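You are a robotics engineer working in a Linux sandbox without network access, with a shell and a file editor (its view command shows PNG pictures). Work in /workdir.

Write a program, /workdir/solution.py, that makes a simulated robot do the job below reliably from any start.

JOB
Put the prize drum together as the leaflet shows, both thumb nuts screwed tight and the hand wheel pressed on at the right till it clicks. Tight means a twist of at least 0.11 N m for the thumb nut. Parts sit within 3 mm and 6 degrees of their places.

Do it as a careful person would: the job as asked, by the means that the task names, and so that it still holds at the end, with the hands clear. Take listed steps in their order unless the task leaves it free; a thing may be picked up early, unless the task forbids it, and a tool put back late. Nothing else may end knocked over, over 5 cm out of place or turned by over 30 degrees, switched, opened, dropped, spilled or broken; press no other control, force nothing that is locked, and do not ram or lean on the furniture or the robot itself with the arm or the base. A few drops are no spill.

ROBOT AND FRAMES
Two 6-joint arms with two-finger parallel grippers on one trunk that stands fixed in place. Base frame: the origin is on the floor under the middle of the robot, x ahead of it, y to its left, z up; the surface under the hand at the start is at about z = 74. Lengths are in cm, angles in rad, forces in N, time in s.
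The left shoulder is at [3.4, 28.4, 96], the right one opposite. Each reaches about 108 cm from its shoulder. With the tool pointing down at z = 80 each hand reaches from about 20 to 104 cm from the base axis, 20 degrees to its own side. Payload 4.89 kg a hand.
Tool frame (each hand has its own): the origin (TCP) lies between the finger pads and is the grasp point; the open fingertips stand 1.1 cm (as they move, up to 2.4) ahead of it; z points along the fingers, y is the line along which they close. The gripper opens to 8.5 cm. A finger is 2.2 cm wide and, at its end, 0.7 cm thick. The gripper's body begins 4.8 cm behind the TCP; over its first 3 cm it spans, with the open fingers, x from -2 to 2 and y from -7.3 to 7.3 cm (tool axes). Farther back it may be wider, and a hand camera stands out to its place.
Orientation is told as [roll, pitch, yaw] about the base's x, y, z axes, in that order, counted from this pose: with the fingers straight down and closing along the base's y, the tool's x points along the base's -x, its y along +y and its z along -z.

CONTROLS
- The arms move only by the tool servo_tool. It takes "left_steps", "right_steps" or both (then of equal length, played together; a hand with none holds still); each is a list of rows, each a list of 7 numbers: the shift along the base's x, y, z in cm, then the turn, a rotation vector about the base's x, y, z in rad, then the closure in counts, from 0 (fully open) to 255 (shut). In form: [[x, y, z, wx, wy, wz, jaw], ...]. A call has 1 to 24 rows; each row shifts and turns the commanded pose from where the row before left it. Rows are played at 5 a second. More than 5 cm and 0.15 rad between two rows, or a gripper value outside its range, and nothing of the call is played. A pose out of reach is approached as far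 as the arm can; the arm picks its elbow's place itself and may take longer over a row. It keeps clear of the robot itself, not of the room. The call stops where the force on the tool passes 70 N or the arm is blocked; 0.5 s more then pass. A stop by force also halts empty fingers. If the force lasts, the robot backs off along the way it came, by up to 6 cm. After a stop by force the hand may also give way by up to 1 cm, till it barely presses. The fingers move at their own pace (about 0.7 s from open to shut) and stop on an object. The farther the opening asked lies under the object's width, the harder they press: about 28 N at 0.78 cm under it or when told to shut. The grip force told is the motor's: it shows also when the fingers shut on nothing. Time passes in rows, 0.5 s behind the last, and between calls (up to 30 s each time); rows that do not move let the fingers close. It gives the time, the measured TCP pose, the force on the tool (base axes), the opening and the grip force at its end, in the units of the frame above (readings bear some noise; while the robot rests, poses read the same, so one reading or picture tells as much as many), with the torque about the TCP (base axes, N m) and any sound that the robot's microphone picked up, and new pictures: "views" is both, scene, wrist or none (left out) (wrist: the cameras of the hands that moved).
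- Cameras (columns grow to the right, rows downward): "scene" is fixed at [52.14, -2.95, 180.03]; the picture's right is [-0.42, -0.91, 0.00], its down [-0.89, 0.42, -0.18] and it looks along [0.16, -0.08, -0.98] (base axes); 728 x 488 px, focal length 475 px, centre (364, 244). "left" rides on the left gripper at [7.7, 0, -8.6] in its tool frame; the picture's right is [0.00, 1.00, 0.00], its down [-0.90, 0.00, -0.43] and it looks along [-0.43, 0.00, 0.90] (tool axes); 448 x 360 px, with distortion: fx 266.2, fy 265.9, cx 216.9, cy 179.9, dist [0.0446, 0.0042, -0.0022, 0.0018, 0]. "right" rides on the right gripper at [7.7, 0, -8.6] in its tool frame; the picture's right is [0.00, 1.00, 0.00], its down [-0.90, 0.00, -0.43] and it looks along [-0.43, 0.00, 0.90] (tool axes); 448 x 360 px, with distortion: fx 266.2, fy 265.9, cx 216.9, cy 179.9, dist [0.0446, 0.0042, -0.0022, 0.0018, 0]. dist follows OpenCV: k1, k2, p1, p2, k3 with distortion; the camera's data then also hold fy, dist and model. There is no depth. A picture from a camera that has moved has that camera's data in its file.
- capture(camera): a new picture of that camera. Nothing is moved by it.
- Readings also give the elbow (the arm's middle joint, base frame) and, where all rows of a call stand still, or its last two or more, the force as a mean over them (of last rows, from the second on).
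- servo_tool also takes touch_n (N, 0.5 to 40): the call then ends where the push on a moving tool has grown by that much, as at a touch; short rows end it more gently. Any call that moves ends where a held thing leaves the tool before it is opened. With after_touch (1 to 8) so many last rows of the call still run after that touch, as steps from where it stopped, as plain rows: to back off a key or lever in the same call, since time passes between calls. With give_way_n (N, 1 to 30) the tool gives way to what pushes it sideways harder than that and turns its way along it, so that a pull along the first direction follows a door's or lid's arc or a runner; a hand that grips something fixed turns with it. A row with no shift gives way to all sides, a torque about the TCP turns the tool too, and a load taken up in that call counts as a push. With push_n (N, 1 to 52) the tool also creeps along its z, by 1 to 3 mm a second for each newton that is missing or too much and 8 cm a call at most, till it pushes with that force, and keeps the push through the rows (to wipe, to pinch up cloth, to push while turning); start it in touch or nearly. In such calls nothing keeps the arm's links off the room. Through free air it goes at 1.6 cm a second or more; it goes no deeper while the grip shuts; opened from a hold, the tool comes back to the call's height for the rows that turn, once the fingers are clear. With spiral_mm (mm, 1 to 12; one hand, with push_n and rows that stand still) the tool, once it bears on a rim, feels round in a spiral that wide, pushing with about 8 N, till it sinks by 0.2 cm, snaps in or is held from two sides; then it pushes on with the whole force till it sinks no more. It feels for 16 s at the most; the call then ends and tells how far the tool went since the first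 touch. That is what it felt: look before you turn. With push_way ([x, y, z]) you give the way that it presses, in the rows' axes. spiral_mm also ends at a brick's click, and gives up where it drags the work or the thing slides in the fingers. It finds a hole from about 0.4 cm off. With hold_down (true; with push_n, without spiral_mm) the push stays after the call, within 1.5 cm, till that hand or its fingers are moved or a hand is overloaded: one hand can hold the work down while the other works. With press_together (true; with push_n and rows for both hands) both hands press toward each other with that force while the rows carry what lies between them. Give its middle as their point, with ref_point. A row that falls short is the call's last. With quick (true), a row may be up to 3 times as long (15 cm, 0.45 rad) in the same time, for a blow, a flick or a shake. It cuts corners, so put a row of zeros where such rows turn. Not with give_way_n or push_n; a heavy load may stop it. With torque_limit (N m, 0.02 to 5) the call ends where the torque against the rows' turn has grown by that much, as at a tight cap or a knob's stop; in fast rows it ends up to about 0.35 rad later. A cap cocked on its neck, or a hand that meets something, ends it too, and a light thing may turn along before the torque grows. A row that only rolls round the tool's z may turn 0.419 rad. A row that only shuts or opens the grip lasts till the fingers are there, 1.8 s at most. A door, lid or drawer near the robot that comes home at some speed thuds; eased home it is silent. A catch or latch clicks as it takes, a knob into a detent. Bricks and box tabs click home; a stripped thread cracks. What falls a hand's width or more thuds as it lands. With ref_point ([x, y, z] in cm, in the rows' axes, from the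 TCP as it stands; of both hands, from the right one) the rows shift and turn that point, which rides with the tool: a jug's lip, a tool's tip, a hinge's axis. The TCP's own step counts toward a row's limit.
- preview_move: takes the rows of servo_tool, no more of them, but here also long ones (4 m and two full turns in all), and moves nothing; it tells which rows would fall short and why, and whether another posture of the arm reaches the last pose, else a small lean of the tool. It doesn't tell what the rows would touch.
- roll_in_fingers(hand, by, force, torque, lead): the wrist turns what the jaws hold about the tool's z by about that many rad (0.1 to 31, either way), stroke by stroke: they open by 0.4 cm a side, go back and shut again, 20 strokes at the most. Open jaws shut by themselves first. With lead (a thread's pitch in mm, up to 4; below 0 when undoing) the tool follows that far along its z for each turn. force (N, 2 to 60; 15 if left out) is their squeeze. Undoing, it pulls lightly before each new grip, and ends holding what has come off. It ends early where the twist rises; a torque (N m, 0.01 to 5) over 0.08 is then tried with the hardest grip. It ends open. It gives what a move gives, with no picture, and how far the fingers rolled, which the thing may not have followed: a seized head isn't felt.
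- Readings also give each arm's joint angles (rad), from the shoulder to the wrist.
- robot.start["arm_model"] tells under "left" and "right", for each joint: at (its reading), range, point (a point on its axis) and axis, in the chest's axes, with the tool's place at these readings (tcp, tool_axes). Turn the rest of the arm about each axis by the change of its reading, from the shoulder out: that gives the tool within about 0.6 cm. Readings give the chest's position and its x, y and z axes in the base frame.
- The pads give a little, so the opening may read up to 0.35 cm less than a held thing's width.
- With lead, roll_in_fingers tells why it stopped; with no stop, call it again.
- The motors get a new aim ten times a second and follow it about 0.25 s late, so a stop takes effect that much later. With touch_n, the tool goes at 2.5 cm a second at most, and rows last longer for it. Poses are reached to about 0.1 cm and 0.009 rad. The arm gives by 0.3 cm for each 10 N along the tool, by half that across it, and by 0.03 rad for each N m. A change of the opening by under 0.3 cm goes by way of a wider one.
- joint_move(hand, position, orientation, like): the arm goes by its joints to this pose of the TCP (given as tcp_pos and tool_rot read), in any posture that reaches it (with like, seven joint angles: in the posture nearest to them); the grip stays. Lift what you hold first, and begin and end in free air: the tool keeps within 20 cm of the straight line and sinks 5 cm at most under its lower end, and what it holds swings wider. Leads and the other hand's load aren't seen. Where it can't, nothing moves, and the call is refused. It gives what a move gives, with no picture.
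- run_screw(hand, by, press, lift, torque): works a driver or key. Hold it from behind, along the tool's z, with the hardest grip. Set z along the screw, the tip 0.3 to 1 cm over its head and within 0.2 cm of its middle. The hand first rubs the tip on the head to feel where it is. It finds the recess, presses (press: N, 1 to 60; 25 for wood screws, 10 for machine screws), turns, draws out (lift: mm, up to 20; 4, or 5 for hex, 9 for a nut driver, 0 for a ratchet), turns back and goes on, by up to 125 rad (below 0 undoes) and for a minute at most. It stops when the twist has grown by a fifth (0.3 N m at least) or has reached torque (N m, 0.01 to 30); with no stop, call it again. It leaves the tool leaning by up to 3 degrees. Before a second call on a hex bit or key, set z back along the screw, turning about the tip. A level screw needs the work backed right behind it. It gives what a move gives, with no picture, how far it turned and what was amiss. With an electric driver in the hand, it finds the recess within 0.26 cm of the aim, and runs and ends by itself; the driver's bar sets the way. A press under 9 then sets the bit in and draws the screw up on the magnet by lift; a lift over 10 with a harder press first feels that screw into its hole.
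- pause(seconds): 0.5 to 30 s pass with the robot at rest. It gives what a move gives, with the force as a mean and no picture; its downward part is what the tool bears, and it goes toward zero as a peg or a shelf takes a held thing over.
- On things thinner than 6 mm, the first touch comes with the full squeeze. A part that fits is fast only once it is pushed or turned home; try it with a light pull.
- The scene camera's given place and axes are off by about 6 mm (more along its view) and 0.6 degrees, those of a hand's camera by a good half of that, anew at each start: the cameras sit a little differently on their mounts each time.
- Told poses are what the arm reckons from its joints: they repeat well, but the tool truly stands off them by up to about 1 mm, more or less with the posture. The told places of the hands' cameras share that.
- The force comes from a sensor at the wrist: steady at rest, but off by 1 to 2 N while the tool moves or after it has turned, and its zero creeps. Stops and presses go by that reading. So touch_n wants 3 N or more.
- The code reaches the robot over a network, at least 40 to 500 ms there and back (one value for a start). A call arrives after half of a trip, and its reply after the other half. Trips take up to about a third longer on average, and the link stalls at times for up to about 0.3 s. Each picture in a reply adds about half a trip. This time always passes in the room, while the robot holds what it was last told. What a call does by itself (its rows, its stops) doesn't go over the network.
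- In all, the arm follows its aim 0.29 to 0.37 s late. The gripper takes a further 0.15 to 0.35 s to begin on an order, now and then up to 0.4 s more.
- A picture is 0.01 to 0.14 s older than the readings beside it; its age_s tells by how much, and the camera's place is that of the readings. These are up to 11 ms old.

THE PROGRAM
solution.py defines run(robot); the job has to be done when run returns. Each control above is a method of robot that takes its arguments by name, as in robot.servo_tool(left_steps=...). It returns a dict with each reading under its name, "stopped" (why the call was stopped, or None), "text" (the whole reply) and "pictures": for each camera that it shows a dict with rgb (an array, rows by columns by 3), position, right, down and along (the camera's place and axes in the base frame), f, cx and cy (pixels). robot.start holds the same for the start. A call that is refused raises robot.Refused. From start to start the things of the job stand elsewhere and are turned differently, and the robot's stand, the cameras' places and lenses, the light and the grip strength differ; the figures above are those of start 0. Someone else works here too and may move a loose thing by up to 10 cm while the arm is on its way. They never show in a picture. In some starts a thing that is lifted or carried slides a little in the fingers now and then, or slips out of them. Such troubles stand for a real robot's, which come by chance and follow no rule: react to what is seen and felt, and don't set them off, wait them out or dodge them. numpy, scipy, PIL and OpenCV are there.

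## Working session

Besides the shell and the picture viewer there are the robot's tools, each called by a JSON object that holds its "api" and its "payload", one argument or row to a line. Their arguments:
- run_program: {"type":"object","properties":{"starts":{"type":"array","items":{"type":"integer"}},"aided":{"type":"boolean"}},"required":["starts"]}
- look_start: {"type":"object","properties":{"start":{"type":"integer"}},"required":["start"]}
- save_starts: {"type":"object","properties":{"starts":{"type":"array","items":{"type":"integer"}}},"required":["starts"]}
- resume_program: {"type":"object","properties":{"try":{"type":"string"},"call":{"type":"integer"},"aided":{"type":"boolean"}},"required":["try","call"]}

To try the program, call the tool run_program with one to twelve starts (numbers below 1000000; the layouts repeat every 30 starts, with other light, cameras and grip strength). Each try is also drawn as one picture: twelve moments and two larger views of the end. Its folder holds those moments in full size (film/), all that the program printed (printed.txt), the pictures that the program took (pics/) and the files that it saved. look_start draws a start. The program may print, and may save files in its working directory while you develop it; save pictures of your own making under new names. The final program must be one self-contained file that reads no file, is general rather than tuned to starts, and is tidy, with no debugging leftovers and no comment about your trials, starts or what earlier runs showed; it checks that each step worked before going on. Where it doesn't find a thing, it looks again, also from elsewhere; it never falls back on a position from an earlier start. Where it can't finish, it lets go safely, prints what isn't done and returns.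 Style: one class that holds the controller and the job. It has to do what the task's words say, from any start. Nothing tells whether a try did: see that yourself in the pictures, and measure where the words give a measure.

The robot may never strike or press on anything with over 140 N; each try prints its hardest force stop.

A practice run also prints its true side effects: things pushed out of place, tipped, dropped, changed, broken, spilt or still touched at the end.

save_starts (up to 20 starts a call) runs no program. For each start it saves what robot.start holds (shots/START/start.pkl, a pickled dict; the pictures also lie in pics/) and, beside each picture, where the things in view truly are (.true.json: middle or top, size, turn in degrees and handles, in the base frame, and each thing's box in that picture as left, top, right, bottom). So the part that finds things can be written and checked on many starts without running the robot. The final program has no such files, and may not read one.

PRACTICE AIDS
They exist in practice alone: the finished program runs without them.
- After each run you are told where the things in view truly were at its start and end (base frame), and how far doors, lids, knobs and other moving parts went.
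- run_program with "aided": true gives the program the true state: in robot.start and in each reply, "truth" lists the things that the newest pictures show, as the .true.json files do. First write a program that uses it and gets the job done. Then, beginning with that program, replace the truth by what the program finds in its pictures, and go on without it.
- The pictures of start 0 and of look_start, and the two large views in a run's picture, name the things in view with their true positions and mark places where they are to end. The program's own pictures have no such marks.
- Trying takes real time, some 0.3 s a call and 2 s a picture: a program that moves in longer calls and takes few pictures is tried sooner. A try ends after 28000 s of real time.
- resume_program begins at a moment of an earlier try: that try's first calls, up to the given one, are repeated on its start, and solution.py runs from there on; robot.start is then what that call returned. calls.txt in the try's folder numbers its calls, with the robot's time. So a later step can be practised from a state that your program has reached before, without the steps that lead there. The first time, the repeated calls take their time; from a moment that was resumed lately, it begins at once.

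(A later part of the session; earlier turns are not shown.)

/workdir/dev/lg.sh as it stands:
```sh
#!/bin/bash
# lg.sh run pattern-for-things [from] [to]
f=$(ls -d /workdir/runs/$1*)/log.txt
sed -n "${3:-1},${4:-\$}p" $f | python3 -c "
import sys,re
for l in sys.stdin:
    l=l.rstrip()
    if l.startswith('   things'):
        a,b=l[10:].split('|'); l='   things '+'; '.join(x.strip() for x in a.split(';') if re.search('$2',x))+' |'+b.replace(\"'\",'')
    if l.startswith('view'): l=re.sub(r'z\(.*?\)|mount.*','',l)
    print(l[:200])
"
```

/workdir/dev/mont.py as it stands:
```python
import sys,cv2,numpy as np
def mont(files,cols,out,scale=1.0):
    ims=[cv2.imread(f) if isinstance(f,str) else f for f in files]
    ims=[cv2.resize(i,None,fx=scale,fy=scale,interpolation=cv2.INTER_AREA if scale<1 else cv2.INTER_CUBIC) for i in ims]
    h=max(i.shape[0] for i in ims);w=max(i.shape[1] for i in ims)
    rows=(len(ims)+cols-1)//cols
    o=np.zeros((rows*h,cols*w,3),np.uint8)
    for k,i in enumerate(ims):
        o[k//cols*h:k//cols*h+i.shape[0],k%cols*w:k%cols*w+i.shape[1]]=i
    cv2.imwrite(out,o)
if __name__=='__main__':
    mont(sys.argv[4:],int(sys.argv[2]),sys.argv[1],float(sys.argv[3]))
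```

```bash
cd /workdir && dev/lg.sh 026_start135 'nut' 166 330
```

```text
DROP nut (67.71 -14.34 97.24)z(-0.00 0.00 -1.00)y-99
    c335 r  (67.71 -14.35 91.15) F(-0.1 0.4 1.0) w 8.48 heard: thud
!! call c335 the nut is no longer between the fingers
view 39 scene c341 t812
   things nut(57.8 -3.0 75.3) r90/0 y0 m1.18 s1.00 | missing []
view 40 right c344 t824 (68.31 -47.39 101.63)y180 
   things  | missing []
view 41 right c349 t834 (74.03 -13.88 101.57)y135 
   things nut(58.3 -2.6 75.3) r90/0 y179 m1.20 s0.77 | missing []
view 42 left c358 t852 (64.45 16.70 101.67)y-180 
   things nut(58.3 -2.7 75.3) r90/0 y180 m1.38 s0.94 | missing []
   truth base(72.9 -11.8 75.4) t0; post(67.5 -16.9 81.0) t1; post(72.9 -4.3 80.9) t0; drum(70.6 -9.6 85.3) t90; dish(77.7 -13.8 77.3) t0; nut(72.9 -4.3 87.0) t0; nut(58.4 -2.8 75.4) t90; wheel(59.7 -5
view 43 right c367 t869 (70.09 -18.35 104.98)y150 
   refind base (72.88 -11.90 73.94)z(0.00 0.00 1.00)y67 moved (0.01 -0.08 -0.01) (-0.0 0.0 0.1) m1.29 s0.85 L293
   refind sits (67.43 -17.31 86.46)z(0.00 0.00 1.00)y67 moved (-0.35 -0.12 -0.01) (0.0 0.1 -0.0) m0.18 s0.51 L38
     rejected foreseen nut (67.4 -17.3 87.4) p0 m0.18 s0.51
  sits nut False
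=== mount nut c367 t869 cpu 172
  plan nut 3.6 right 2.7 (58.32 -1.23 76.73)z(-0.00 -0.71 -0.71)y-90
view 44 right c370 t878 (58.34 3.72 81.69)y-90 
   things nut(58.4 -2.7 75.3) r90/0 y-178 m1.38 s0.87 | missing []
  plan nut 2.9 right 2.7 (58.39 -1.19 76.73)z(0.02 -0.71 -0.71)y-88
    c375 r 5 (58.50 -1.23 76.82) F(0.3 0.5 -0.2) w 4.28
view 45 right c388 t909 (67.75 -16.78 91.05)y-174
   refind load (69.66 -16.65 88.51)z(-0.01 -0.00 1.00)y97 moved (-0.00 0.26 0.41) (-0.4 -0.0 -0.0) m1.03 s0.64 L63
   refind base (72.90 -11.79 74.01)z(0.00 -0.00 1.00)y67 moved (0.02 0.12 0.01) (0.3 0.0 0.1) m0.85 s0.74 L462
    c392 r 12 (65.67 -17.05 89.70) F(-0.1 -0.1 1.3) w 2.68 stopped in row 15 (right hand): touch
    c393 r 12 (65.62 -17.02 89.71) F(0.6 1.3 2.6) w 2.68 stopped in row 10 (right hand): touch
    c396 r 4 (65.47 -16.00 89.90) F(0.7 -0.8 0.0) w 2.68
  caught False
  push nut False (65.59 -17.05 89.05)z(0.70 0.08 -0.71)y-174 err (0.11 -0.05 1.87)
view 46 right c407 t937 (67.33 -16.77 91.14)y-173
   refind load (69.25 -16.65 88.57)z(-0.00 0.00 1.00)y97 moved (-0.02 0.02 0.03) (-0.1 -0.0 0.0) m1.07 s0.62 L63
   refind base (72.91 -11.77 73.98)z(0.00 -0.00 1.00)y67 moved (0.01 0.02 -0.02) (0.1 0.1 0.0) m0.87 s0.74 L478
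    c411 r 12 (65.59 -16.97 89.69) F(0.3 -0.3 3.0) w 2.68 stopped in row 15 (right hand): touch
    c412 r 12 (65.61 -17.01 89.69) F(-0.3 0.8 1.8) w 2.68 stopped in row 11 (right hand): touch
    c416 r 4 (65.53 -15.89 89.94) F(-0.5 -1.2 0.5) w 2.68
  caught False
  push nut False (65.58 -16.98 89.05)z(0.69 0.08 -0.72)y-174 err (-0.06 0.01 1.84)
view 47 right c427 t966 (67.26 -16.81 91.15)y-173
   refind load (69.13 -16.70 88.57)z(0.01 0.00 1.00)y97 moved (0.00 -0.02 -0.02) (0.1 0.0 0.0) m1.06 s0.58 L62
   refind base (72.91 -11.79 73.99)z(0.00 -0.00 1.00)y67 moved (0.01 -0.02 -0.01) (0.0 0.2 -0.1) m0.89 s0.76 L484
    c431 r 12 (65.49 -16.84 89.67) F(-0.9 -0.6 1.7) w 2.68 stopped in row 15 (right hand): touch
    c432 r 12 (65.45 -16.80 89.68) F(0.1 0.2 1.3) w 2.68 stopped in row 10 (right hand): touch
    c436 r 4 (65.36 -15.65 89.90) F(0.1 0.4 0.4) w 2.68
  caught False
  push nut False (65.52 -16.88 89.08)z(0.69 0.07 -0.72)y-174 err (-0.10 0.00 1.74)
view 48 right c445 t993 (67.34 -16.82 91.17)y-174
   refind load (69.07 -16.74 88.63)z(-0.00 -0.00 1.00)y96 moved (-0.01 -0.11 -0.14) (-0.0 -0.0 0.0) m1.02 s0.60 L64
   refind base (72.92 -11.76 74.01)z(0.00 -0.00 1.00)y67 moved (0.01 0.03 0.01) (0.1 0.2 0.1) m0.88 s0.75 L472
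    c449 r 12 (65.65 -17.04 89.69) F(-0.5 0.1 1.3) w 2.68 stopped in row 17 (right hand): touch
    c450 r 12 (65.62 -17.07 89.68) F(-0.1 -0.3 1.6) w 2.68 stopped in row 10 (right hand): touch
    c454 r 4 (65.48 -16.02 89.84) F(-0.7 -0.3 -0.2) w 2.68
  caught False
  push nut False (65.72 -17.02 89.07)z(0.69 0.08 -0.72)y-174 err (-0.15 -0.04 1.77)
view 49 right c465 t1022 (67.54 -16.77 91.10)y-173
   refind load (69.17 -16.71 88.56)z(-0.00 0.00 1.00)y97 moved (-0.01 -0.06 -0.07) (-0.1 -0.0 0.0) m0.97 s0.64 L64
   refind base (72.91 -11.78 74.00)z(0.00 -0.00 1.00)y67 moved (-0.01 -0.02 -0.00) (0.0 0.1 -0.1) m0.86 s0.76 L473
    c469 r 12 (65.93 -16.98 89.70) F(-0.2 0.8 2.2) w 2.68 stopped in row 14 (right hand): touch
    c470 r 12 (65.94 -16.96 89.70) F(0.4 -0.5 1.7) w 2.68 stopped in row 10 (right hand): touch
    c474 r 4 (65.74 -15.89 89.92) F(-0.7 0.1 0.5) w 2.68
  caught False
  push nut False (65.95 -16.98 89.05)z(0.69 0.07 -0.72)y-174 err (-0.06 -0.03 1.82)
view 50 right c485 t1050 (67.66 -16.68 91.08)y-174
   refind load (69.05 -16.65 88.56)z(-0.00 -0.00 1.00)y97 moved (-0.01 -0.16 -0.19) (0.1 -0.0 0.0) m0.88 s0.74 L65
   refind base (72.95 -11.78 73.98)z(0.00 0.00 1.00)y66 moved (0.04 0.00 -0.02) (-0.0 0.1 -0.1) m0.89 s0.74 L468
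    c489 r 12 (66.11 -16.71 89.71) F(0.7 1.0 1.1) w 2.65 stopped in row 14 (right hand): touch
    c490 r 12 (66.09 -16.69 89.71) F(-0.4 -0.1 1.2) w 2.65 stopped in row 10 (right hand): touch
    c494 r 4 (66.07 -15.58 90.00) F(0.2 -1.1 -0.4) w 2.65
  caught False
  push nut False (66.19 -16.75 89.00)z(0.70 0.07 -0.71)y-174 err (-0.03 0.13 1.80)
view 51 right c502 t1075 (67.89 -16.66 91.09)y-174
   refind load (69.19 -16.66 88.59)z(-0.00 -0.00 1.00)y97 moved (-0.02 -0.06 -0.08) (0.1 0.0 0.0) m0.88 s0.72 L65
   refind base (72.91 -11.76 73.99)z(0.00 0.00 1.00)y67 moved (-0.04 0.02 -0.01) (-0.0 0.1 0.1) m0.89 s0.75 L462
    c506 r 12 (65.95 -16.64 89.71) F(-0.6 -0.2 1.9) w 2.65 stopped in row 13 (right hand): touch
    c507 r 12 (65.97 -16.65 89.71) F(0.7 0.0 2.4) w 2.65 stopped in row 9 (right hand): touch
    c510 r 4 (65.85 -15.56 89.90) F(-0.5 -1.1 -0.5) w 2.65
  caught False
  push nut False (66.07 -16.62 89.01)z(0.70 0.07 -0.72)y-174 err (-0.11 -0.10 1.83)
view 52 right c519 t1100 (67.94 -16.57 91.13)y-173
   refind load (69.18 -16.58 88.63)z(0.00 0.01 1.00)y97 moved (0.00 -0.03 -0.04) (0.1 0.0 0.0) m0.85 s0.71 L65
   refind base (72.93 -11.77 73.99)z(0.00 0.00 1.00)y67 moved (0.02 -0.01 -0.01) (-0.0 0.1 -0.0) m0.90 s0.73 L460
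    c521 r 12 (66.05 -16.81 89.71) F(-1.2 0.9 1.1) w 2.65 stopped in row 14 (right hand): touch
    c522 r 12 (66.05 -16.80 89.71) F(-0.7 -1.1 3.3) w 2.65 stopped in row 9 (right hand): touch
    c526 r 4 (65.95 -15.72 89.87) F(0.3 0.0 0.1) w 2.65
  caught False
  push nut False (66.04 -16.83 89.00)z(0.70 0.07 -0.71)y-174 err (0.03 -0.10 1.90)
view 53 right c537 t1126 (68.01 -16.66 91.05)y-173
   refind load (69.20 -16.70 88.55)z(0.01 0.00 1.00)y97 moved (-0.03 -0.03 -0.03) (0.0 -0.0 0.0) m0.84 s0.71 L64
   refind base (72.93 -11.76 73.97)z(0.00 0.00 1.00)y67 moved (-0.01 0.00 -0.03) (-0.0 0.1 0.0) m0.90 s0.76 L457
    c541 r 12 (66.12 -16.90 89.72) F(0.2 0.0 1.1) w 2.65 stopped in row 14 (right hand): touch
    c542 r 12 (66.11 -16.89 89.71) F(0.4 -0.2 2.1) w 2.65 stopped in row 10 (right hand): touch
    c546 r 4 (66.06 -15.78 89.92) F(0.2 0.3 -0.1) w 2.65
  caught False
  push nut False (66.20 -16.97 88.98)z(0.70 0.07 -0.71)y-174 err (-0.09 0.08 1.86)
view 54 right c557 t1155 (68.04 -16.54 91.07)y-174
   refind load (69.23 -16.57 88.58)z(0.00 -0.00 1.00)y97 moved (-0.00 -0.00 -0.01) (0.0 0.0 0.0) m0.83 s0.69 L64
   refind base (72.90 -11.78 73.98)z(0.00 0.00 1.00)y67 moved (-0.02 -0.01 -0.02) (-0.0 0.1 0.0) m0.89 s0.77 L458
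    c559 r 12 (66.38 -16.90 89.72) F(-1.4 -0.2 1.1) w 2.65 stopped in row 14 (right hand): touch
    c560 r 12 (66.39 -16.94 89.71) F(0.5 1.5 2.1) w 2.65 stopped in row 10 (right hand): touch
    c563 r 4 (66.31 -15.86 89.97) F(0.3 -0.7 0.2) w 2.65
  caught False
  push nut False (66.41 -16.96 88.98)z(0.70 0.07 -0.71)y-174 err (-0.07 0.06 1.80)
view 55 right c572 t1178 (68.02 -16.60 91.04)y-174
   refind load (69.27 -16.63 88.55)z(-0.00 -0.00 1.00)y97 moved (-0.00 0.03 0.03) (0.1 -0.0 -0.0) m0.85 s0.66 L64
   refind base (72.92 -11.76 73.98)z(0.00 -0.00 1.00)y67 moved (0.01 0.02 -0.02) (0.0 0.1 -0.0) m0.89 s0.74 L458
    c576 r 12 (66.45 -16.64 89.70) F(0.0 -0.4 1.2) w 2.65 stopped in row 14 (right hand): touch
    c577 r 12 (66.40 -16.70 89.71) F(0.0 0.6 1.7) w 2.65 stopped in row 9 (right hand): touch
    c581 r 4 (66.33 -15.64 89.91) F(-0.2 -1.0 -0.3) w 2.65
  caught False
  push nut False (66.45 -16.75 88.98)z(0.70 0.07 -0.71)y-174 err (-0.09 0.06 1.86)
view 56 right c592 t1206 (68.01 -16.54 91.06)y-174
   refind load (70.02 -16.45 88.47)z(0.02 -0.00 1.00)y96 moved (0.03 0.51 0.63) (1.4 0.0 0.0) m1.08 s0.60 L61
   refind base (72.94 -11.74 73.99)z(0.00 -0.00 1.00)y67 moved (0.03 0.02 -0.01) (0.1 0.1 -0.0) m0.91 s0.77 L460
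    c596 r 12 (65.50 -16.64 89.66) F(0.2 -0.3 1.5) w 2.65 stopped in row 15 (right hand): touch
    c597 r 12 (65.50 -16.65 89.66) F(-0.5 0.0 1.9) w 2.65 stopped in row 10 (right hand): touch
    c601 r 4 (65.49 -15.54 89.77) F(0.1 0.1 0.1) w 2.65
  caught False
  push nut False (65.54 -16.68 89.04)z(0.72 0.08 -0.69)y-174 err (0.01 0.04 1.78)
!! insert c605 the nut does not go into its place
    c613 r 3 (64.61 -38.44 77.78) F(0.1 -0.3 0.3) w 2.65
    c614 r 3 (64.60 -38.46 77.58) F(-0.6 0.3 0.0) w 2.65 stopped in row 5 (right hand): touch
view 57 scene c625 t1264
   things nut(62.9 -40.3 75.7) r0/0 y0 m1.26 s0.67 | missing []
view 58 right c630 t1278 (68.33 -47.38 101.60)y180 
   things nut(63.3 -39.3 76.1) r90/0 y-96 m1.14 s0.62 | missing []
view 59 right c635 t1288 (74.09 -13.73 101.64)y135 
   things nut(62.9 -39.3 76.1) r90/0 y-97 m1.19 s0.83 | missing []
view 60 left c644 t1306 (64.37 16.67 101.62)y-180 
   things  | missing []
   truth base(72.9 -11.8 75.4) t0; post(67.5 -16.8 80.9) t0; post(72.9 -4.3 80.9) t0; drum(70.6 -9.5 85.3) t90; dish(77.7 -13.8 77.3) t0; nut(72.9 -4.3 87.0) t0; nut(63.2 -39.2 76.1) t90; wheel(59.7 -
view 61 right c653 t1323 (70.02 -18.40 104.92)y150 
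   refind base (72.87 -11.84 73.90)z(0.00 0.00 1.00)y66 moved (-0.00 -0.02 -0.01) (0.0 0.0 -0.1) m1.28 s0.83 L297
   refind sits (67.34 -17.24 86.43)z(0.00 0.00 1.00)y66 moved (-0.39 -0.05 0.00) (-0.1 -0.1 0.0) m0.23 s0.54 L38
     rejected foreseen nut (67.3 -17.2 87.3) p0 m0.23 s0.54
  sits nut False
=== mount nut c653 t1323 cpu 189
  plan nut 3.4 right 2.7 (61.97 -39.19 77.59)z(0.50 -0.06 -0.87)y173
view 62 right c658 t1332 (58.48 -38.75 83.66)y174 
   things nut(63.2 -39.2 76.1) r90/0 y-90 m1.37 s0.80 | missing []
  plan nut 2.6 right 2.7 (62.32 -39.22 77.60)z(0.50 -0.00 -0.87)y180
    c663 r 5 (62.36 -39.13 77.54) F(0.8 -0.5 0.0) w 4.28
view 63 right c675 t1362 (69.03 -19.17 90.45)y127
   refind load (68.18 -18.01 88.69)z(0.00 -0.01 1.00)y-143 moved (-0.06 0.00 -0.12) (0.7 -0.0 -0.0) m1.19 s0.94 L71
   refind base (72.88 -11.93 73.97)z(0.00 -0.00 1.00)y67 moved (0.01 -0.09 -0.03) (0.0 0.1 0.1) m1.21 s0.74 L131
    c679 r 12 (68.29 -18.15 88.35) F(0.5 0.0 1.0) w 2.65 stopped in row 20 (right hand): touch
  push nut True (68.29 -18.13 88.25)z(-0.52 0.69 -0.51)y127 err (0.00 -0.02 0.10)
view 64 right c685 t1377 (71.88 -23.01 91.97)y127 
   refind base (72.89 -11.82 73.95)z(0.00 -0.00 1.00)y66 moved (0.01 0.11 -0.05) (0.0 0.1 -0.1) m1.16 s0.78 L378
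   refind sits (67.48 -16.92 86.49)z(0.01 -0.01 1.00)y66 moved (-0.05 -0.06 0.03) (0.9 -0.5 -0.1) m1.31 s0.93 L54
  sits nut True
view 65 right c691 t1390 (67.45 -16.93 96.19)y-98 
   refind base (73.02 -11.83 73.99)z(-0.00 0.00 1.00)y66 moved (0.13 -0.00 -0.01) (-0.0 -0.1 -0.0) m1.17 s0.83 L381
   refind sits (67.50 -16.88 86.55)z(-0.02 -0.01 1.00)y66 moved (-0.04 0.04 0.07) (-0.6 -0.7 0.0) m1.03 s0.83 L52
  sits nut True
    c698 r 5 (67.55 -16.81 89.15) F(0.4 0.2 0.2) w 4.28
    c703 r  (67.44 -16.67 89.08) F(5.4 -1.9 3.3) w 4.09 fingers rolled: 12.008; strokes: 5
    c704 r  (67.56 -16.79 88.90) F(4.1 -0.6 1.8) w 4.09 fingers rolled: 6.545; strokes: 4; stopped: the twist at the wrist rose to the torque asked for
view 66 right c710 t1496 (67.65 -16.78 95.94)y140 
   refind base (72.90 -11.87 73.94)z(0.00 0.00 1.00)y66 moved (-0.12 -0.05 -0.06) (-0.0 0.2 -0.0) m1.17 s0.78 L486
   refind sits (67.48 -16.83 86.09)z(-0.00 0.01 1.00)y66 moved (0.08 0.03 0.08) (-0.6 0.4 -0.1) m1.35 s0.98 L52
  sits nut True
end cpu 191
```

```bash
cd /workdir && python dev/vw.py 026_start133 18,21,23,29 1.5
```

```text
(no output)
```

View /workdir/v/m.png

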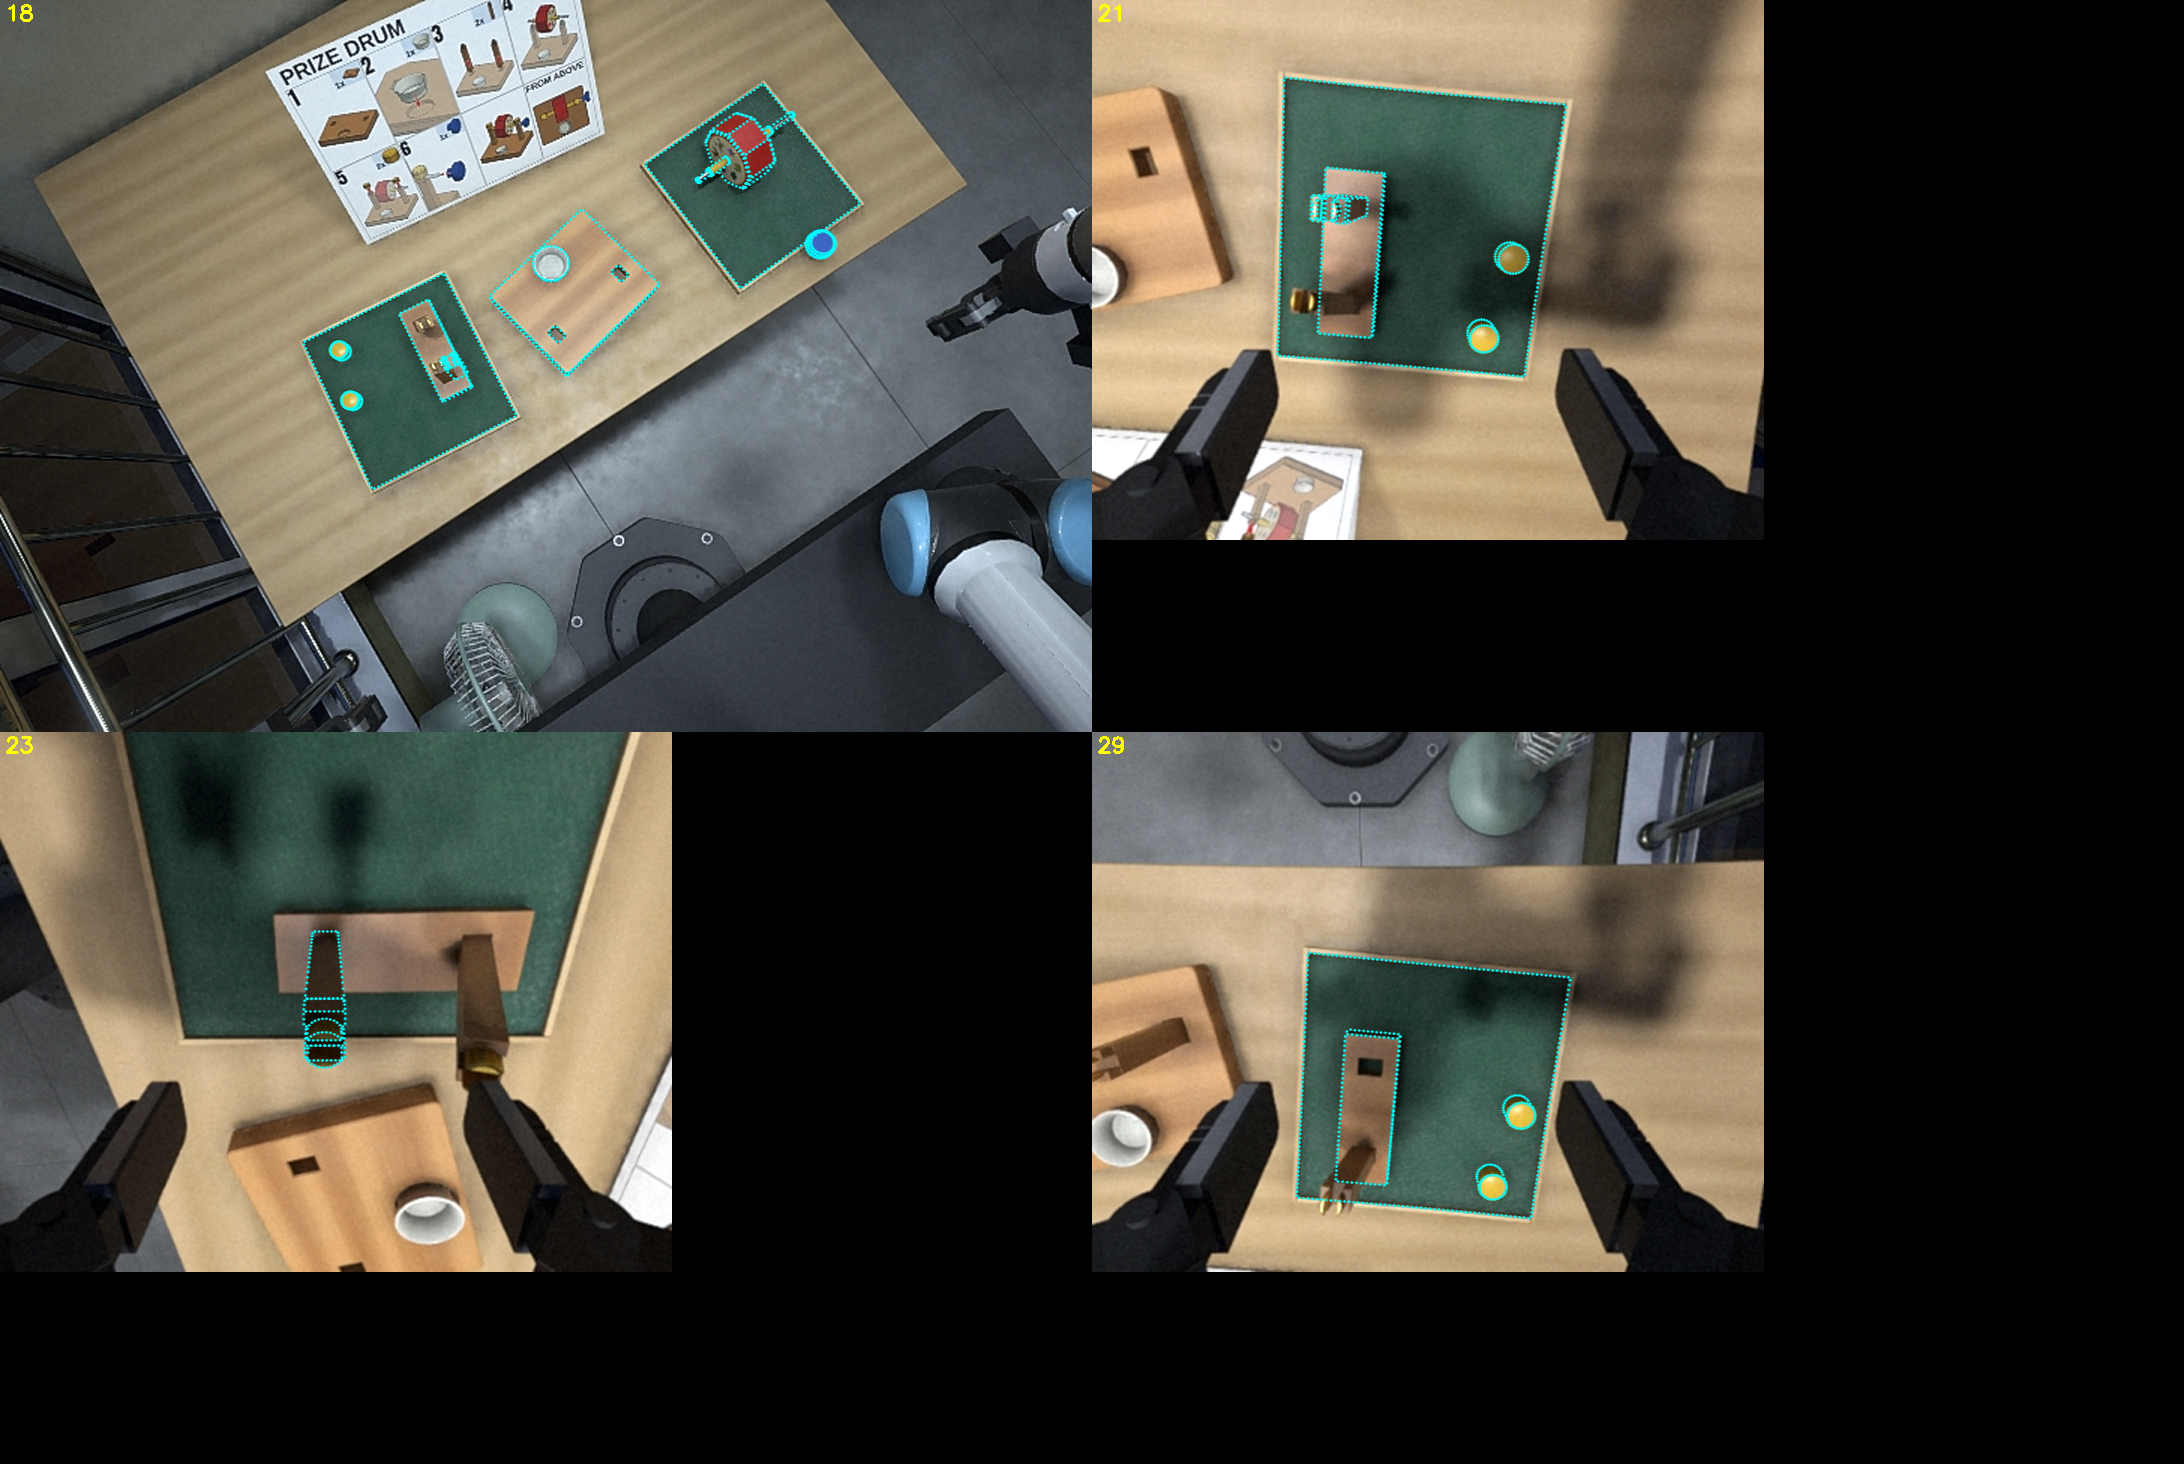

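```bash
cd /workdir && for d in runs/0{10,11,12,13,14,15,16,17,18,19,20,21,22,23,24,25}_*; do if [ -f $d/log.txt ] && ! grep -q DROP $d/log.txt; then grep -B4 "no longer between" $d/log.txt | grep -v "^   things\|rejected" | cut -c1-150 | sed "s|^|$(basename $d) |"; fi; done | tail -70; ls runs | wc -l; ls runs | cut -c1-3 | uniq -c | tr '\n' ' '
```

```text
015_start1   plan post 0.3 right 2.2 (61.34 19.62 84.07)z(0.00 0.00 -1.00)y180 
015_start1   plan post 0.7 right 1.6 (70.27 19.51 84.07)z(0.00 0.26 -0.97)y-90 
015_start1     c74 r 5 (61.42 19.57 84.07) F(-0.7 1.1 0.1) w 3.81 
015_start1     c80 r  (72.77 -0.34 90.70) F(0.2 0.7 0.4) w 0.0 stopped in row 12 (right hand): the held thing left the tool
015_start1 !! call c80 the post is no longer between the fingers
015_start1 --
015_start1 view 18 left c148 t295 (59.37 4.53 83.62)z(0.00 -0.01 -1.00)y-151 mount(7.32 -0.07 -8.18)0.84
015_start1   plan post 10.6 left 2.2 (59.45 4.73 76.68)z(-0.01 -0.00 -1.00)y-151 spot (57.92 3.70 74.00)z(0.00 0.00 1.00)y60
015_start1     c152 l 5 (59.55 4.80 76.62) F(0.2 0.1 0.3) w 3.87 
015_start1 !! call c157 the post is no longer between the fingers
015_start1 --
015_start1 !! placing_pose c463 the nut cannot be put there as it is held
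015_start1 !! placing_pose c463 the nut cannot be put there as it is held
015_start1 !! placing_pose c463 the nut cannot be put there as it is held
015_start1 !! placing_pose c463 the nut cannot be put there as it is held
015_start1 !! call c464 the nut is no longer between the fingers
015_start1 --
015_start1   File "solution.py", line 1269, in new
015_start1     try: r = old(self, *a, **k)
015_start1              ~~~^^^^^^^^^^^^^^^
015_start1   File "solution.py", line 817, in call
015_start1     raise RuntimeError(f"the {kind} is no longer between the fingers")
015_start1 RuntimeError: the nut is no longer between the fingers
018_start72   plan dish 1.6 left 5.4 (94.59 4.43 77.33)z(0.25 -0.44 -0.86)y120 
018_start72     c96 l 5 (94.64 4.51 77.25) F(0.0 0.1 -0.6) w 6.99 
018_start72     c103 l  (69.22 -15.73 82.28) F(0.1 0.5 -0.8) w 0.0 stopped in row 18 (left hand): the held thing left the tool
018_start72 !! call c103 the dish is no longer between the fingers
022_start118   plan wheel 3.3 right 4.15 (46.64 -30.72 76.58)z(-0.84 0.21 -0.50)y166 
022_start118     c275 r 5 (46.55 -30.71 76.45) F(0.3 0.1 0.2) w 5.83 
022_start118     c282 r  (58.50 -23.08 91.36) F(2.6 1.1 -0.6) w 0.0 heard: thud; stopped in row 17 (right hand): the held thing left the tool
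022_start118 !! call c282 the wheel is no longer between the fingers
025_start130   plan post 0.8 right 1.6 (74.94 14.36 84.06)z(0.01 0.25 -0.97)y-93 
025_start130   plan post 0.2 right 2.2 (65.98 14.94 84.07)z(0.00 -0.00 -1.00)y176 
025_start130     c123 r 5 (65.96 15.07 84.02) F(0.1 0.4 0.2) w 3.79 
025_start130     c131 r  (75.85 -0.04 90.92) F(0.0 1.4 1.2) w 0.0 stopped in row 11 (right hand): the held thing left the tool
025_start130 !! call c131 the post is no longer between the fingers
025_start130 --
025_start130   plan post 5.5 right 1.6 (69.01 -0.69 76.75)z(0.09 0.49 -0.87)y-101 
025_start130   plan post 0.5 right 1.6 (75.00 14.42 84.06)z(0.02 0.26 -0.97)y-94 
025_start130     c179 r 5 (74.96 14.35 84.01) F(-0.2 -0.3 0.5) w 3.21 
025_start130     c185 r  (80.14 -12.83 90.77) F(-1.0 0.7 1.0) w 0.0 stopped in row 15 (right hand): the held thing left the tool
025_start130 !! call c185 the post is no longer between the fingers
84
      1 003       1 004       1 005       1 006       1 007       1 008       1 009       1 010       6 011      12 012       1 013       1 014       1 015       6 016       4 017       8 018       1 019       1 020       1 021      12 022       1 023       1 024      12 025       8 026 
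```

```bash
cd /workdir && sed -n 282,298p src/g_job.py; dev/lg.sh 026_start138 'post' 60 135
```

```text
        if seen["support"] < 0.4:
            raise RuntimeError(f"the {kind} does not sit as it should between the fingers")
        self.load["held"] = inverse(tool) @ seen["frame"]
        view["screens"] = view["screens"] + [(seen["frame"], MODELS[kind]["solids"])]

    def sits(self, view, kind, place):
        """Whether a view shows a part at its place on the base."""
        body, middle = MODELS[kind], KINDS[kind]["middle"] * Z
        goal = self.base()["frame"] @ place
        goal = self.measure_base(dict(view, screens=view["screens"] + [(goal, body["solids"])])) @ place
        start = thing_of(body, goal, (0.2, 0.2, 0.2, 0.03, 0.03, 1.0 if kind == "drum" else 0.05), goal[:3, :3], middle)
        trials = [goal @ spin for spin in spins(72)[:9 if kind == "drum" else 1]]
        seen = refind(self.screened(view), start, trials, grid(0.45, 0.15), 0.15)
        return (convincing(dict(seen, kind=kind), foreseen=True)
                and np.linalg.norm(apply(seen["frame"] - goal, middle)) < 0.4
                and angle(seen["frame"][:3, 2], goal[:3, 2]) < 6 * DEG)

  plan post 0.2 right 2.2 (70.41 8.06 84.04)z(0.00 -0.01 -1.00)y178
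    c117 r 5 (70.45 8.11 83.98) F(0.0 -0.2 0.2) w 3.79
DROP post (71.30 -26.32 90.57)z(-0.01 -0.00 -1.00)y-176
!! call c125 the post is no longer between the fingers
view 18 scene c131 t344
     rejected foreseen post (69.7 6.5 80.8) r0/0 m-0.04 s0.23
   things post(78.8 7.1 80.8) r0/0 y176 m0.72 s0.84 | missing [post]
view 19 right c136 t371 (68.41 -51.20 101.12)y180 
   things  | missing [post]
view 20 right c141 t395 (76.51 -25.00 101.51)y135 
   things  | missing [post]
view 21 left c149 t422 (74.20 14.46 101.47)y-135 
     rejected foreseen post (70.3 8.8 80.8) r0/0 m0.28 s0.38
     rejected  post (78.9 -13.6 77.0) p90 m0.92 s0.58
   things post(78.8 -14.6 78.0) p94 y-93 m0.78 s1.00; post(79.4 7.7 80.8) r0/0 y-2 m0.75 s0.78 | missing []
   truth base(75.4 -23.0 75.4) t0; post(71.8 -23.5 83.0) t0; post(79.5 7.7 80.9) t0; drum(78.3 -51.1 79.6) t90; dish(75.0 -17.9 77.3) t0; nut(80.1 -4.7 74.9) t0; nut(64.3 7.5 75.7) t0; wheel(63.8 -54.
view 22 right c156 t442 (71.78 -26.71 98.15)y-180 
   refind base (75.53 -23.14 73.79)z(-0.00 -0.00 1.00)y-176 moved (0.21 0.02 -0.04) (-0.0 -0.1 -0.1) m1.29 s0.90 L230
   refind sits (68.52 -26.81 74.57)z(-0.01 -0.01 1.00)y-176 moved (0.53 0.16 0.00) (-0.2 0.6 -0.4) m0.12 s0.27 L104
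     rejected foreseen post (68.4 -26.9 80.6) p1 m0.12 s0.27
  sits post False
=== mount post c156 t442 cpu 183
  plan post 1000.7 right 2.2 (82.10 -14.57 77.79)z(-1.00 -0.02 0.07)y87
  plan post 1.4 right 1.6 (79.36 7.65 84.09)z(0.01 0.26 -0.97)y-92
view 23 right c161 t453 (79.32 5.83 90.88)y-92 
   things post(79.5 7.7 80.7) r0/0 y177 m1.05 s0.94 | missing []
  plan post 0.6 right 1.6 (79.44 7.65 83.98)z(0.02 0.26 -0.97)y-93
  plan post 1000.7 right 2.2 (82.10 -14.57 77.79)z(-1.00 -0.02 0.07)y87
    c166 r 5 (79.36 7.62 83.85) F(-0.2 0.4 0.4) w 3.16
view 24 right c178 t483 (68.80 -24.34 87.60)y-86
   refind load (68.72 -24.07 78.27)z(0.00 -0.02 1.00)y-176 moved (0.03 0.04 0.03) (-0.7 0.2 0.0) m1.03 s0.92 L156
   refind base (75.46 -23.03 73.94)z(0.00 0.00 1.00)y-175 moved (-0.07 0.10 -0.06) (-0.1 0.1 0.4) m1.03 s0.77 L237
    c181 r 12 (69.09 -26.65 86.03) F(-0.1 -0.2 1.6) w 1.6 stopped in row 16 (right hand): touch
    c182 r 12 (69.09 -26.67 86.03) F(0.8 0.2 0.4) w 1.6 stopped in row 9 (right hand): touch
  push post False (68.98 -26.66 84.08)z(-0.02 0.24 -0.97)y-86 err (0.13 0.07 3.05)
view 25 right c190 t499 (68.72 -24.23 87.66)y-86
   refind load (68.75 -24.10 78.33)z(-0.01 -0.00 1.00)y-175 moved (-0.00 0.00 0.00) (-0.0 0.1 -0.0) m1.06 s0.92 L156
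   refind base (75.36 -23.02 73.92)z(-0.00 -0.00 1.00)y-176 moved (-0.10 0.01 -0.08) (0.1 -0.0 -0.7) m1.09 s0.82 L244
    c194 r 12 (68.83 -26.51 84.64) F(0.4 3.3 2.3) w 1.6
    c195 r 12 (68.88 -26.53 84.05) F(-0.2 0.6 0.4) w 1.6 stopped in row 16 (right hand): touch
  push post True (68.81 -26.60 84.04)z(-0.02 0.25 -0.97)y-86 err (0.07 0.07 0.01)
view 26 right c201 t519 (68.99 -28.24 90.84)y-86 
   refind base (75.44 -23.04 73.95)z(0.00 -0.00 1.00)y-176 moved (0.08 -0.02 -0.05) (0.0 0.0 -0.0) m1.06 s0.70 L331
   refind sits (68.88 -26.52 74.67)z(-0.00 0.01 1.00)y-176 moved (-0.01 -0.03 -0.07) (0.5 0.2 -0.2) m0.96 s0.81 L157
  sits post True
=== mount post c201 t519 cpu 192
  plan post 1000.7 right 2.2 (82.10 -14.57 77.79)z(-1.00 -0.02 0.07)y87
!! approach c201 the post lies where no hand can take it
view 27 scene c206 t530
     rejected foreseen post (77.4 -16.1 77.9) r90/0 m0.35 s0.38
     rejected foreseen post (69.2 6.8 80.8) r0/0 m-0.01 s0.21
     rejected foreseen post (80.0 6.1 80.8) r0/0 m0.12 s0.22
   things  | missing [post]
view 28 right c211 t557 (68.41 -51.17 101.07)y-180 
   things post(71.8 -30.6 77.9) r90/0 y-1 m0.78 s0.84 | missing []
view 29 right c216 t579 (76.51 -25.04 101.55)y135 
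   things post(71.7 -30.7 77.7) p90 y-1 m1.19 s0.96 | missing []
view 30 left c225 t598 (74.29 14.43 101.53)y-135 
   things  | missing []
   truth base(75.4 -23.0 75.4) t0; post(71.8 -30.6 77.9) t90; post(68.9 -26.5 80.9) t0; drum(78.3 -51.1 79.6) t90; dish(75.0 -17.9 77.3) t0; nut(80.1 -4.7 74.9) t0; nut(64.3 7.5 75.7) t0; wheel(63.8 -
view 31 right c234 t615 (83.13 -28.62 98.09)y105 
   refind base (75.22 -23.14 73.77)z(0.00 0.00 1.00)y-176 moved (-0.14 0.10 0.00) (0.1 0.1 0.0) m1.24 s0.89 L451
   refind sits (82.06 -25.34 74.58)z(-0.01 0.01 1.00)y-176 moved (0.19 -0.35 0.01) (0.5 0.5 0.3) m0.31 s0.48 L90
     rejected foreseen post (82.0 -25.3 80.6) p1 m0.31 s0.48
  sits post False
=== mount post c234 t615 cpu 234
  plan post 4.2 right 1.6 (71.61 -34.64 79.35)z(0.01 0.50 -0.87)y89
view 32 right c239 t623 (71.58 -38.11 85.49)y89 
   things post(71.7 -30.5 77.7) p89 y-1 m1.01 s0.95 | missing []
  plan post 3.4 right 1.6 (71.61 -34.80 79.12)z(0.02 0.69 -0.72)y90
view 33 right c244 t632 (71.54 -39.63 84.17)y90 
   things post(71.6 -30.5 77.9) r90/0 y-1 m0.83 s0.83 | missing []
  plan post 3.8 right 1.6 (71.60 -34.81 79.22)z(0.01 0.71 -0.71)y89
    c249 r 5 (71.56 -34.97 79.17) F(-0.3 -0.3 0.1) w 3.16
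view 34 right c262 t664 (82.43 -26.11 88.52)y94
   refind load (82.55 -27.85 77.86)z(-0.00 -0.02 1.00)y4 moved (0.05 0.15 0.68) (0.7 -0.1 -0.1) m1.25 s0.94 L165
```

```bash
cd /workdir && nproc && grep -n "DROP\|truth\|!!" runs/026*140*/log.txt | cut -c1-330; dev/lg.sh 026_start140 'post' 55 150 | grep -v rejected | head -90
```

```text
2
21:   truth base(70.6 -9.3 75.4) t0; post(61.7 12.9 80.9) t0; post(70.7 12.4 80.9) t0; drum(70.8 -45.1 79.6) t90; dish(54.0 9.4 75.9) t0; nut(74.0 21.2 75.7) t0; nut(61.8 25.8 75.7) t0; wheel(57.3 -34.5 76.2) t0
46:DROP post (77.68 -1.08 90.66)z(-0.00 -0.00 -1.00)y-163
47:!! call c71 the post is no longer between the fingers
61:   truth base(70.6 -9.3 75.4) t0; post(61.7 12.9 80.9) t0; post(77.0 -5.1 77.9) t90; drum(70.8 -45.1 79.6) t90; dish(72.5 -14.2 77.3) t0; nut(74.0 21.2 75.7) t0; nut(61.8 25.8 75.7) t0; wheel(57.3 -34.5 76.2) t0
90:!! measure_load c145 the post does not sit as it should between the fingers
110:   truth base(70.6 -9.3 75.4) t0; post(53.5 -17.4 75.1) t90; post(77.0 -5.0 77.9) t90; drum(70.8 -45.1 79.6) t90; dish(72.5 -14.2 77.3) t0; nut(74.0 21.2 75.7) t0; nut(61.8 25.8 75.7) t0; wheel(57.3 -34.5 76.2) t0
132:!! measure_load c216 the post does not sit as it should between the fingers
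154:   truth base(70.6 -9.3 75.4) t0; post(28.8 23.3 0.8) t90; post(76.9 -4.9 77.9) t90; drum(70.8 -45.1 79.6) t90; dish(72.5 -14.2 77.3) t0; nut(74.0 21.2 75.7) t0; nut(61.8 25.8 75.7) t0; wheel(57.3 -34.5 76.2) t0
215:!! approach c366 the post is not where it was
230:   truth base(70.6 -9.3 75.4) t0; post(28.8 23.3 0.8) t90; post(75.9 -4.1 80.9) t0; drum(70.8 -45.1 79.6) t90; dish(72.5 -14.2 77.3) t0; nut(74.0 21.2 75.7) t0; nut(61.8 25.8 75.7) t0; wheel(57.3 -34.5 76.2) t0
238:!! approach c394 the post lies where no hand can take it
255:   truth base(70.6 -9.3 75.4) t0; post(28.8 23.3 0.8) t90; post(75.9 -4.1 80.9) t0; drum(70.8 -45.1 79.6) t90; dish(72.5 -14.2 77.3) t0; nut(74.0 21.2 75.7) t0; nut(61.8 25.8 75.7) t0; wheel(57.3 -34.5 76.2) t0
288:!! comb c492 no post is to be seen on the table
   things  | missing []
view 14 right c84 t273 (72.57 -11.63 101.57)y135 
   things post(77.0 -5.0 77.9) r90/0 y4 m0.93 s0.79 | missing []
view 15 left c93 t305 (66.75 17.31 101.55)y180 
   things post(61.8 12.8 80.8) r0/0 y177 m0.71 s0.71 | missing []
   truth base(70.6 -9.3 75.4) t0; post(61.7 12.9 80.9) t0; post(77.0 -5.1 77.9) t90; drum(70.8 -45.1 79.6) t90; dish(72.5 -14.2 77.3) t0; nut(74.0 21.2 75.7) t0; nut(61.8 25.8 75.7) t0; wheel(57.3 -34
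view 16 left c98 t317 (75.94 -1.25 98.25)y-90 
   refind base (70.67 -9.30 73.90)z(-0.00 0.00 1.00)y20 moved (-0.02 0.12 0.01) (-0.0 0.1 -0.4) m1.40 s0.79 L284
   refind sits (76.02 -4.44 74.71)z(0.00 0.00 1.00)y20 moved (-0.08 -0.30 0.01) (0.1 0.2 0.3) m0.13 s0.34 L101
  sits post False
=== mount post c98 t317 cpu 139
  plan post 5.6 right 1.6 (77.26 -8.98 79.54)z(-0.03 0.50 -0.87)y-86
  plan post 0.8 left 1.6 (61.77 12.83 84.09)z(-0.00 -0.00 -1.00)y-93
view 17 left c102 t324 (61.80 12.85 91.09)y-94 
   things post(61.8 12.9 80.8) r0/0 y177 m0.83 s0.71 | missing []
  plan post 5.6 right 1.6 (77.26 -8.98 79.54)z(-0.03 0.50 -0.87)y-86
  plan post 0.3 left 1.6 (61.76 12.92 84.10)z(0.00 0.00 -1.00)y-93
    c107 l 5 (61.74 12.94 84.08) F(-0.3 0.1 0.4) w 3.25
view 18 left c120 t357 (76.88 -6.45 87.59)y110
   refind load (76.95 -6.54 78.85)z(0.00 -0.01 1.00)y20 moved (-0.00 0.12 -0.60) (0.3 -0.2 -0.0) m0.88 s0.68 L119
   refind base (70.68 -9.34 74.05)z(-0.00 0.00 1.00)y20 moved (0.01 -0.04 0.05) (-0.0 -0.0 -0.0) m1.25 s0.70 L239
    c124 l 12 (76.03 -3.90 86.55) F(-2.1 0.5 4.1) w 1.6 stopped in row 9 (left hand): touch
  push post False (75.95 -4.03 83.58)z(0.01 -0.01 -1.00)y110 err (0.08 0.13 2.97)
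view 19 left c129 t371 (76.86 -6.33 87.03)y110
   refind load (77.37 -7.78 77.70)z(0.00 0.00 1.00)y20 moved (0.01 1.35 0.60) (-0.0 -0.0 0.0) m0.77 s0.52 L105
   refind base (70.69 -9.33 74.04)z(-0.00 -0.00 1.00)y20 moved (0.01 0.01 0.04) (0.0 -0.0 0.0) m1.22 s0.72 L230
view 20 left c133 t376 (76.29 -5.11 87.68)y110
   refind load (76.81 -6.45 78.33)z(0.01 -0.01 1.00)y20 moved (0.02 -0.00 0.01) (0.3 -0.0 -0.0) m0.64 s0.41 L111
   refind base (70.64 -9.42 73.99)z(0.00 0.00 1.00)y20 moved (-0.05 -0.09 -0.01) (-0.1 0.0 0.1) m1.19 s0.68 L279
    c137 l 12 (75.44 -2.90 86.58) F(0.2 -0.5 1.6) w 1.6 stopped in row 11 (left hand): touch
  push post False (75.41 -2.83 84.12)z(0.01 -0.01 -1.00)y110 err (0.06 -0.06 2.99)
view 21 left c145 t393 (76.32 -5.21 87.58)y111
   refind load (76.91 -6.66 78.22)z(-0.00 0.00 1.00)y20 moved (0.00 0.01 0.02) (0.0 -0.0 -0.0) m0.72 s0.39 L110
!! measure_load c145 the post does not sit as it should between the fingers
    c153 l 3 (56.19 -22.04 82.96) F(0.1 -0.4 -0.1) w 1.6
    c154 l 3 (56.15 -22.02 81.78) F(0.0 -0.3 -0.7) w 1.6
view 22 scene c165 t434
   things post(77.3 -5.5 77.9) r90/0 y5 m0.80 s0.87 | missing [post]
view 23 right c167 t460 (69.55 -44.21 101.53)y180 
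   things  | missing [post]
view 24 right c172 t482 (72.55 -11.73 101.55)y135 
   things post(53.7 -17.7 75.1) r90/0 y-150 m1.24 s0.87; post(77.0 -4.9 77.9) r90/0 y4 m0.98 s0.86 | missing []
view 25 left c179 t509 (66.85 17.39 101.51)y-180 
   things  | missing []
   truth base(70.6 -9.3 75.4) t0; post(53.5 -17.4 75.1) t90; post(77.0 -5.0 77.9) t90; drum(70.8 -45.1 79.6) t90; dish(72.5 -14.2 77.3) t0; nut(74.0 21.2 75.7) t0; nut(61.8 25.8 75.7) t0; wheel(57.3 -
view 26 left c183 t518 (76.00 -1.16 98.21)y-90 
   refind base (70.63 -9.28 73.89)z(-0.00 0.00 1.00)y20 moved (-0.07 0.13 0.02) (-0.0 0.1 -0.4) m1.40 s0.77 L282
   refind sits (76.09 -4.38 74.69)z(-0.00 -0.00 1.00)y21 moved (0.01 -0.31 0.01) (0.1 -0.1 0.3) m0.12 s0.30 L89
  sits post False
=== mount post c183 t518 cpu 191
  plan post 5.4 left 1.6 (51.76 -14.31 76.74)z(0.25 -0.43 -0.87)y120
  plan post 5.9 right 1.6 (77.25 -8.82 79.54)z(-0.03 0.50 -0.87)y94
view 27 left c189 t532 (50.06 -11.24 82.78)y120 
   things post(53.8 -17.8 75.1) r90/0 y-150 m1.13 s0.80 | missing []
  plan post 4.5 left 1.6 (51.84 -14.40 76.76)z(0.25 -0.44 -0.86)y120
  plan post 5.9 right 1.6 (77.25 -8.82 79.54)z(-0.03 0.50 -0.87)y94
    c194 l 5 (51.85 -14.43 76.76) F(0.5 -0.2 0.4) w 3.16
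view 28 left c204 t564 (74.99 -1.40 88.25)y-70
   refind load (75.63 -2.93 78.75)z(-0.01 0.00 1.00)y20 moved (0.02 -0.26 -0.34) (0.5 -0.2 0.2) m0.98 s0.80 L222
   refind base (70.70 -9.20 74.00)z(-0.00 -0.00 1.00)y20 moved (0.07 0.08 -0.00) (0.0 -0.0 0.0) m1.38 s0.79 L235
    c208 l 12 (75.43 -2.54 84.98) F(0.4 -1.2 22.1) w 1.6
    c209 l 12 (75.45 -2.57 83.21) F(0.5 -1.7 22.1) w 1.6
  push post False (75.49 -2.53 84.31)z(0.30 -0.81 -0.51)y-69 err (0.01 -0.07 3.08)
view 29 left c216 t589 (75.02 -1.32 87.73)y-69
   refind load (75.45 -2.50 78.08)z(-0.04 0.10 0.99)y20 moved (-0.02 1.08 -0.70) (5.8 -0.0 -0.0) m0.21 s0.18 L185
!! measure_load c216 the post does not sit as it should between the fingers
    c224 l 3 (57.01 18.92 83.90) F(0.4 -0.5 0.1) w 1.6
    c225 l 3 (57.05 18.90 82.82) F(0.7 0.0 -0.4) w 1.6
    c227 l  (62.22 21.94 86.43) F(0.2 -0.1 -0.8) w 3.19 heard: thud
view 30 scene c230 t622
   things post(77.2 -5.5 77.9) r90/0 y4 m0.79 s0.93 | missing [post]
view 31 right c235 t653 (69.54 -44.14 101.60)y180 
   things  | missing [post]
view 32 right c238 t674 (72.59 -11.69 101.54)y135 
   things post(76.9 -4.8 77.9) r90/0 y4 m0.99 s0.82 | missing [post]
view 33 left c247 t703 (66.89 17.37 101.52)y-180 
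```

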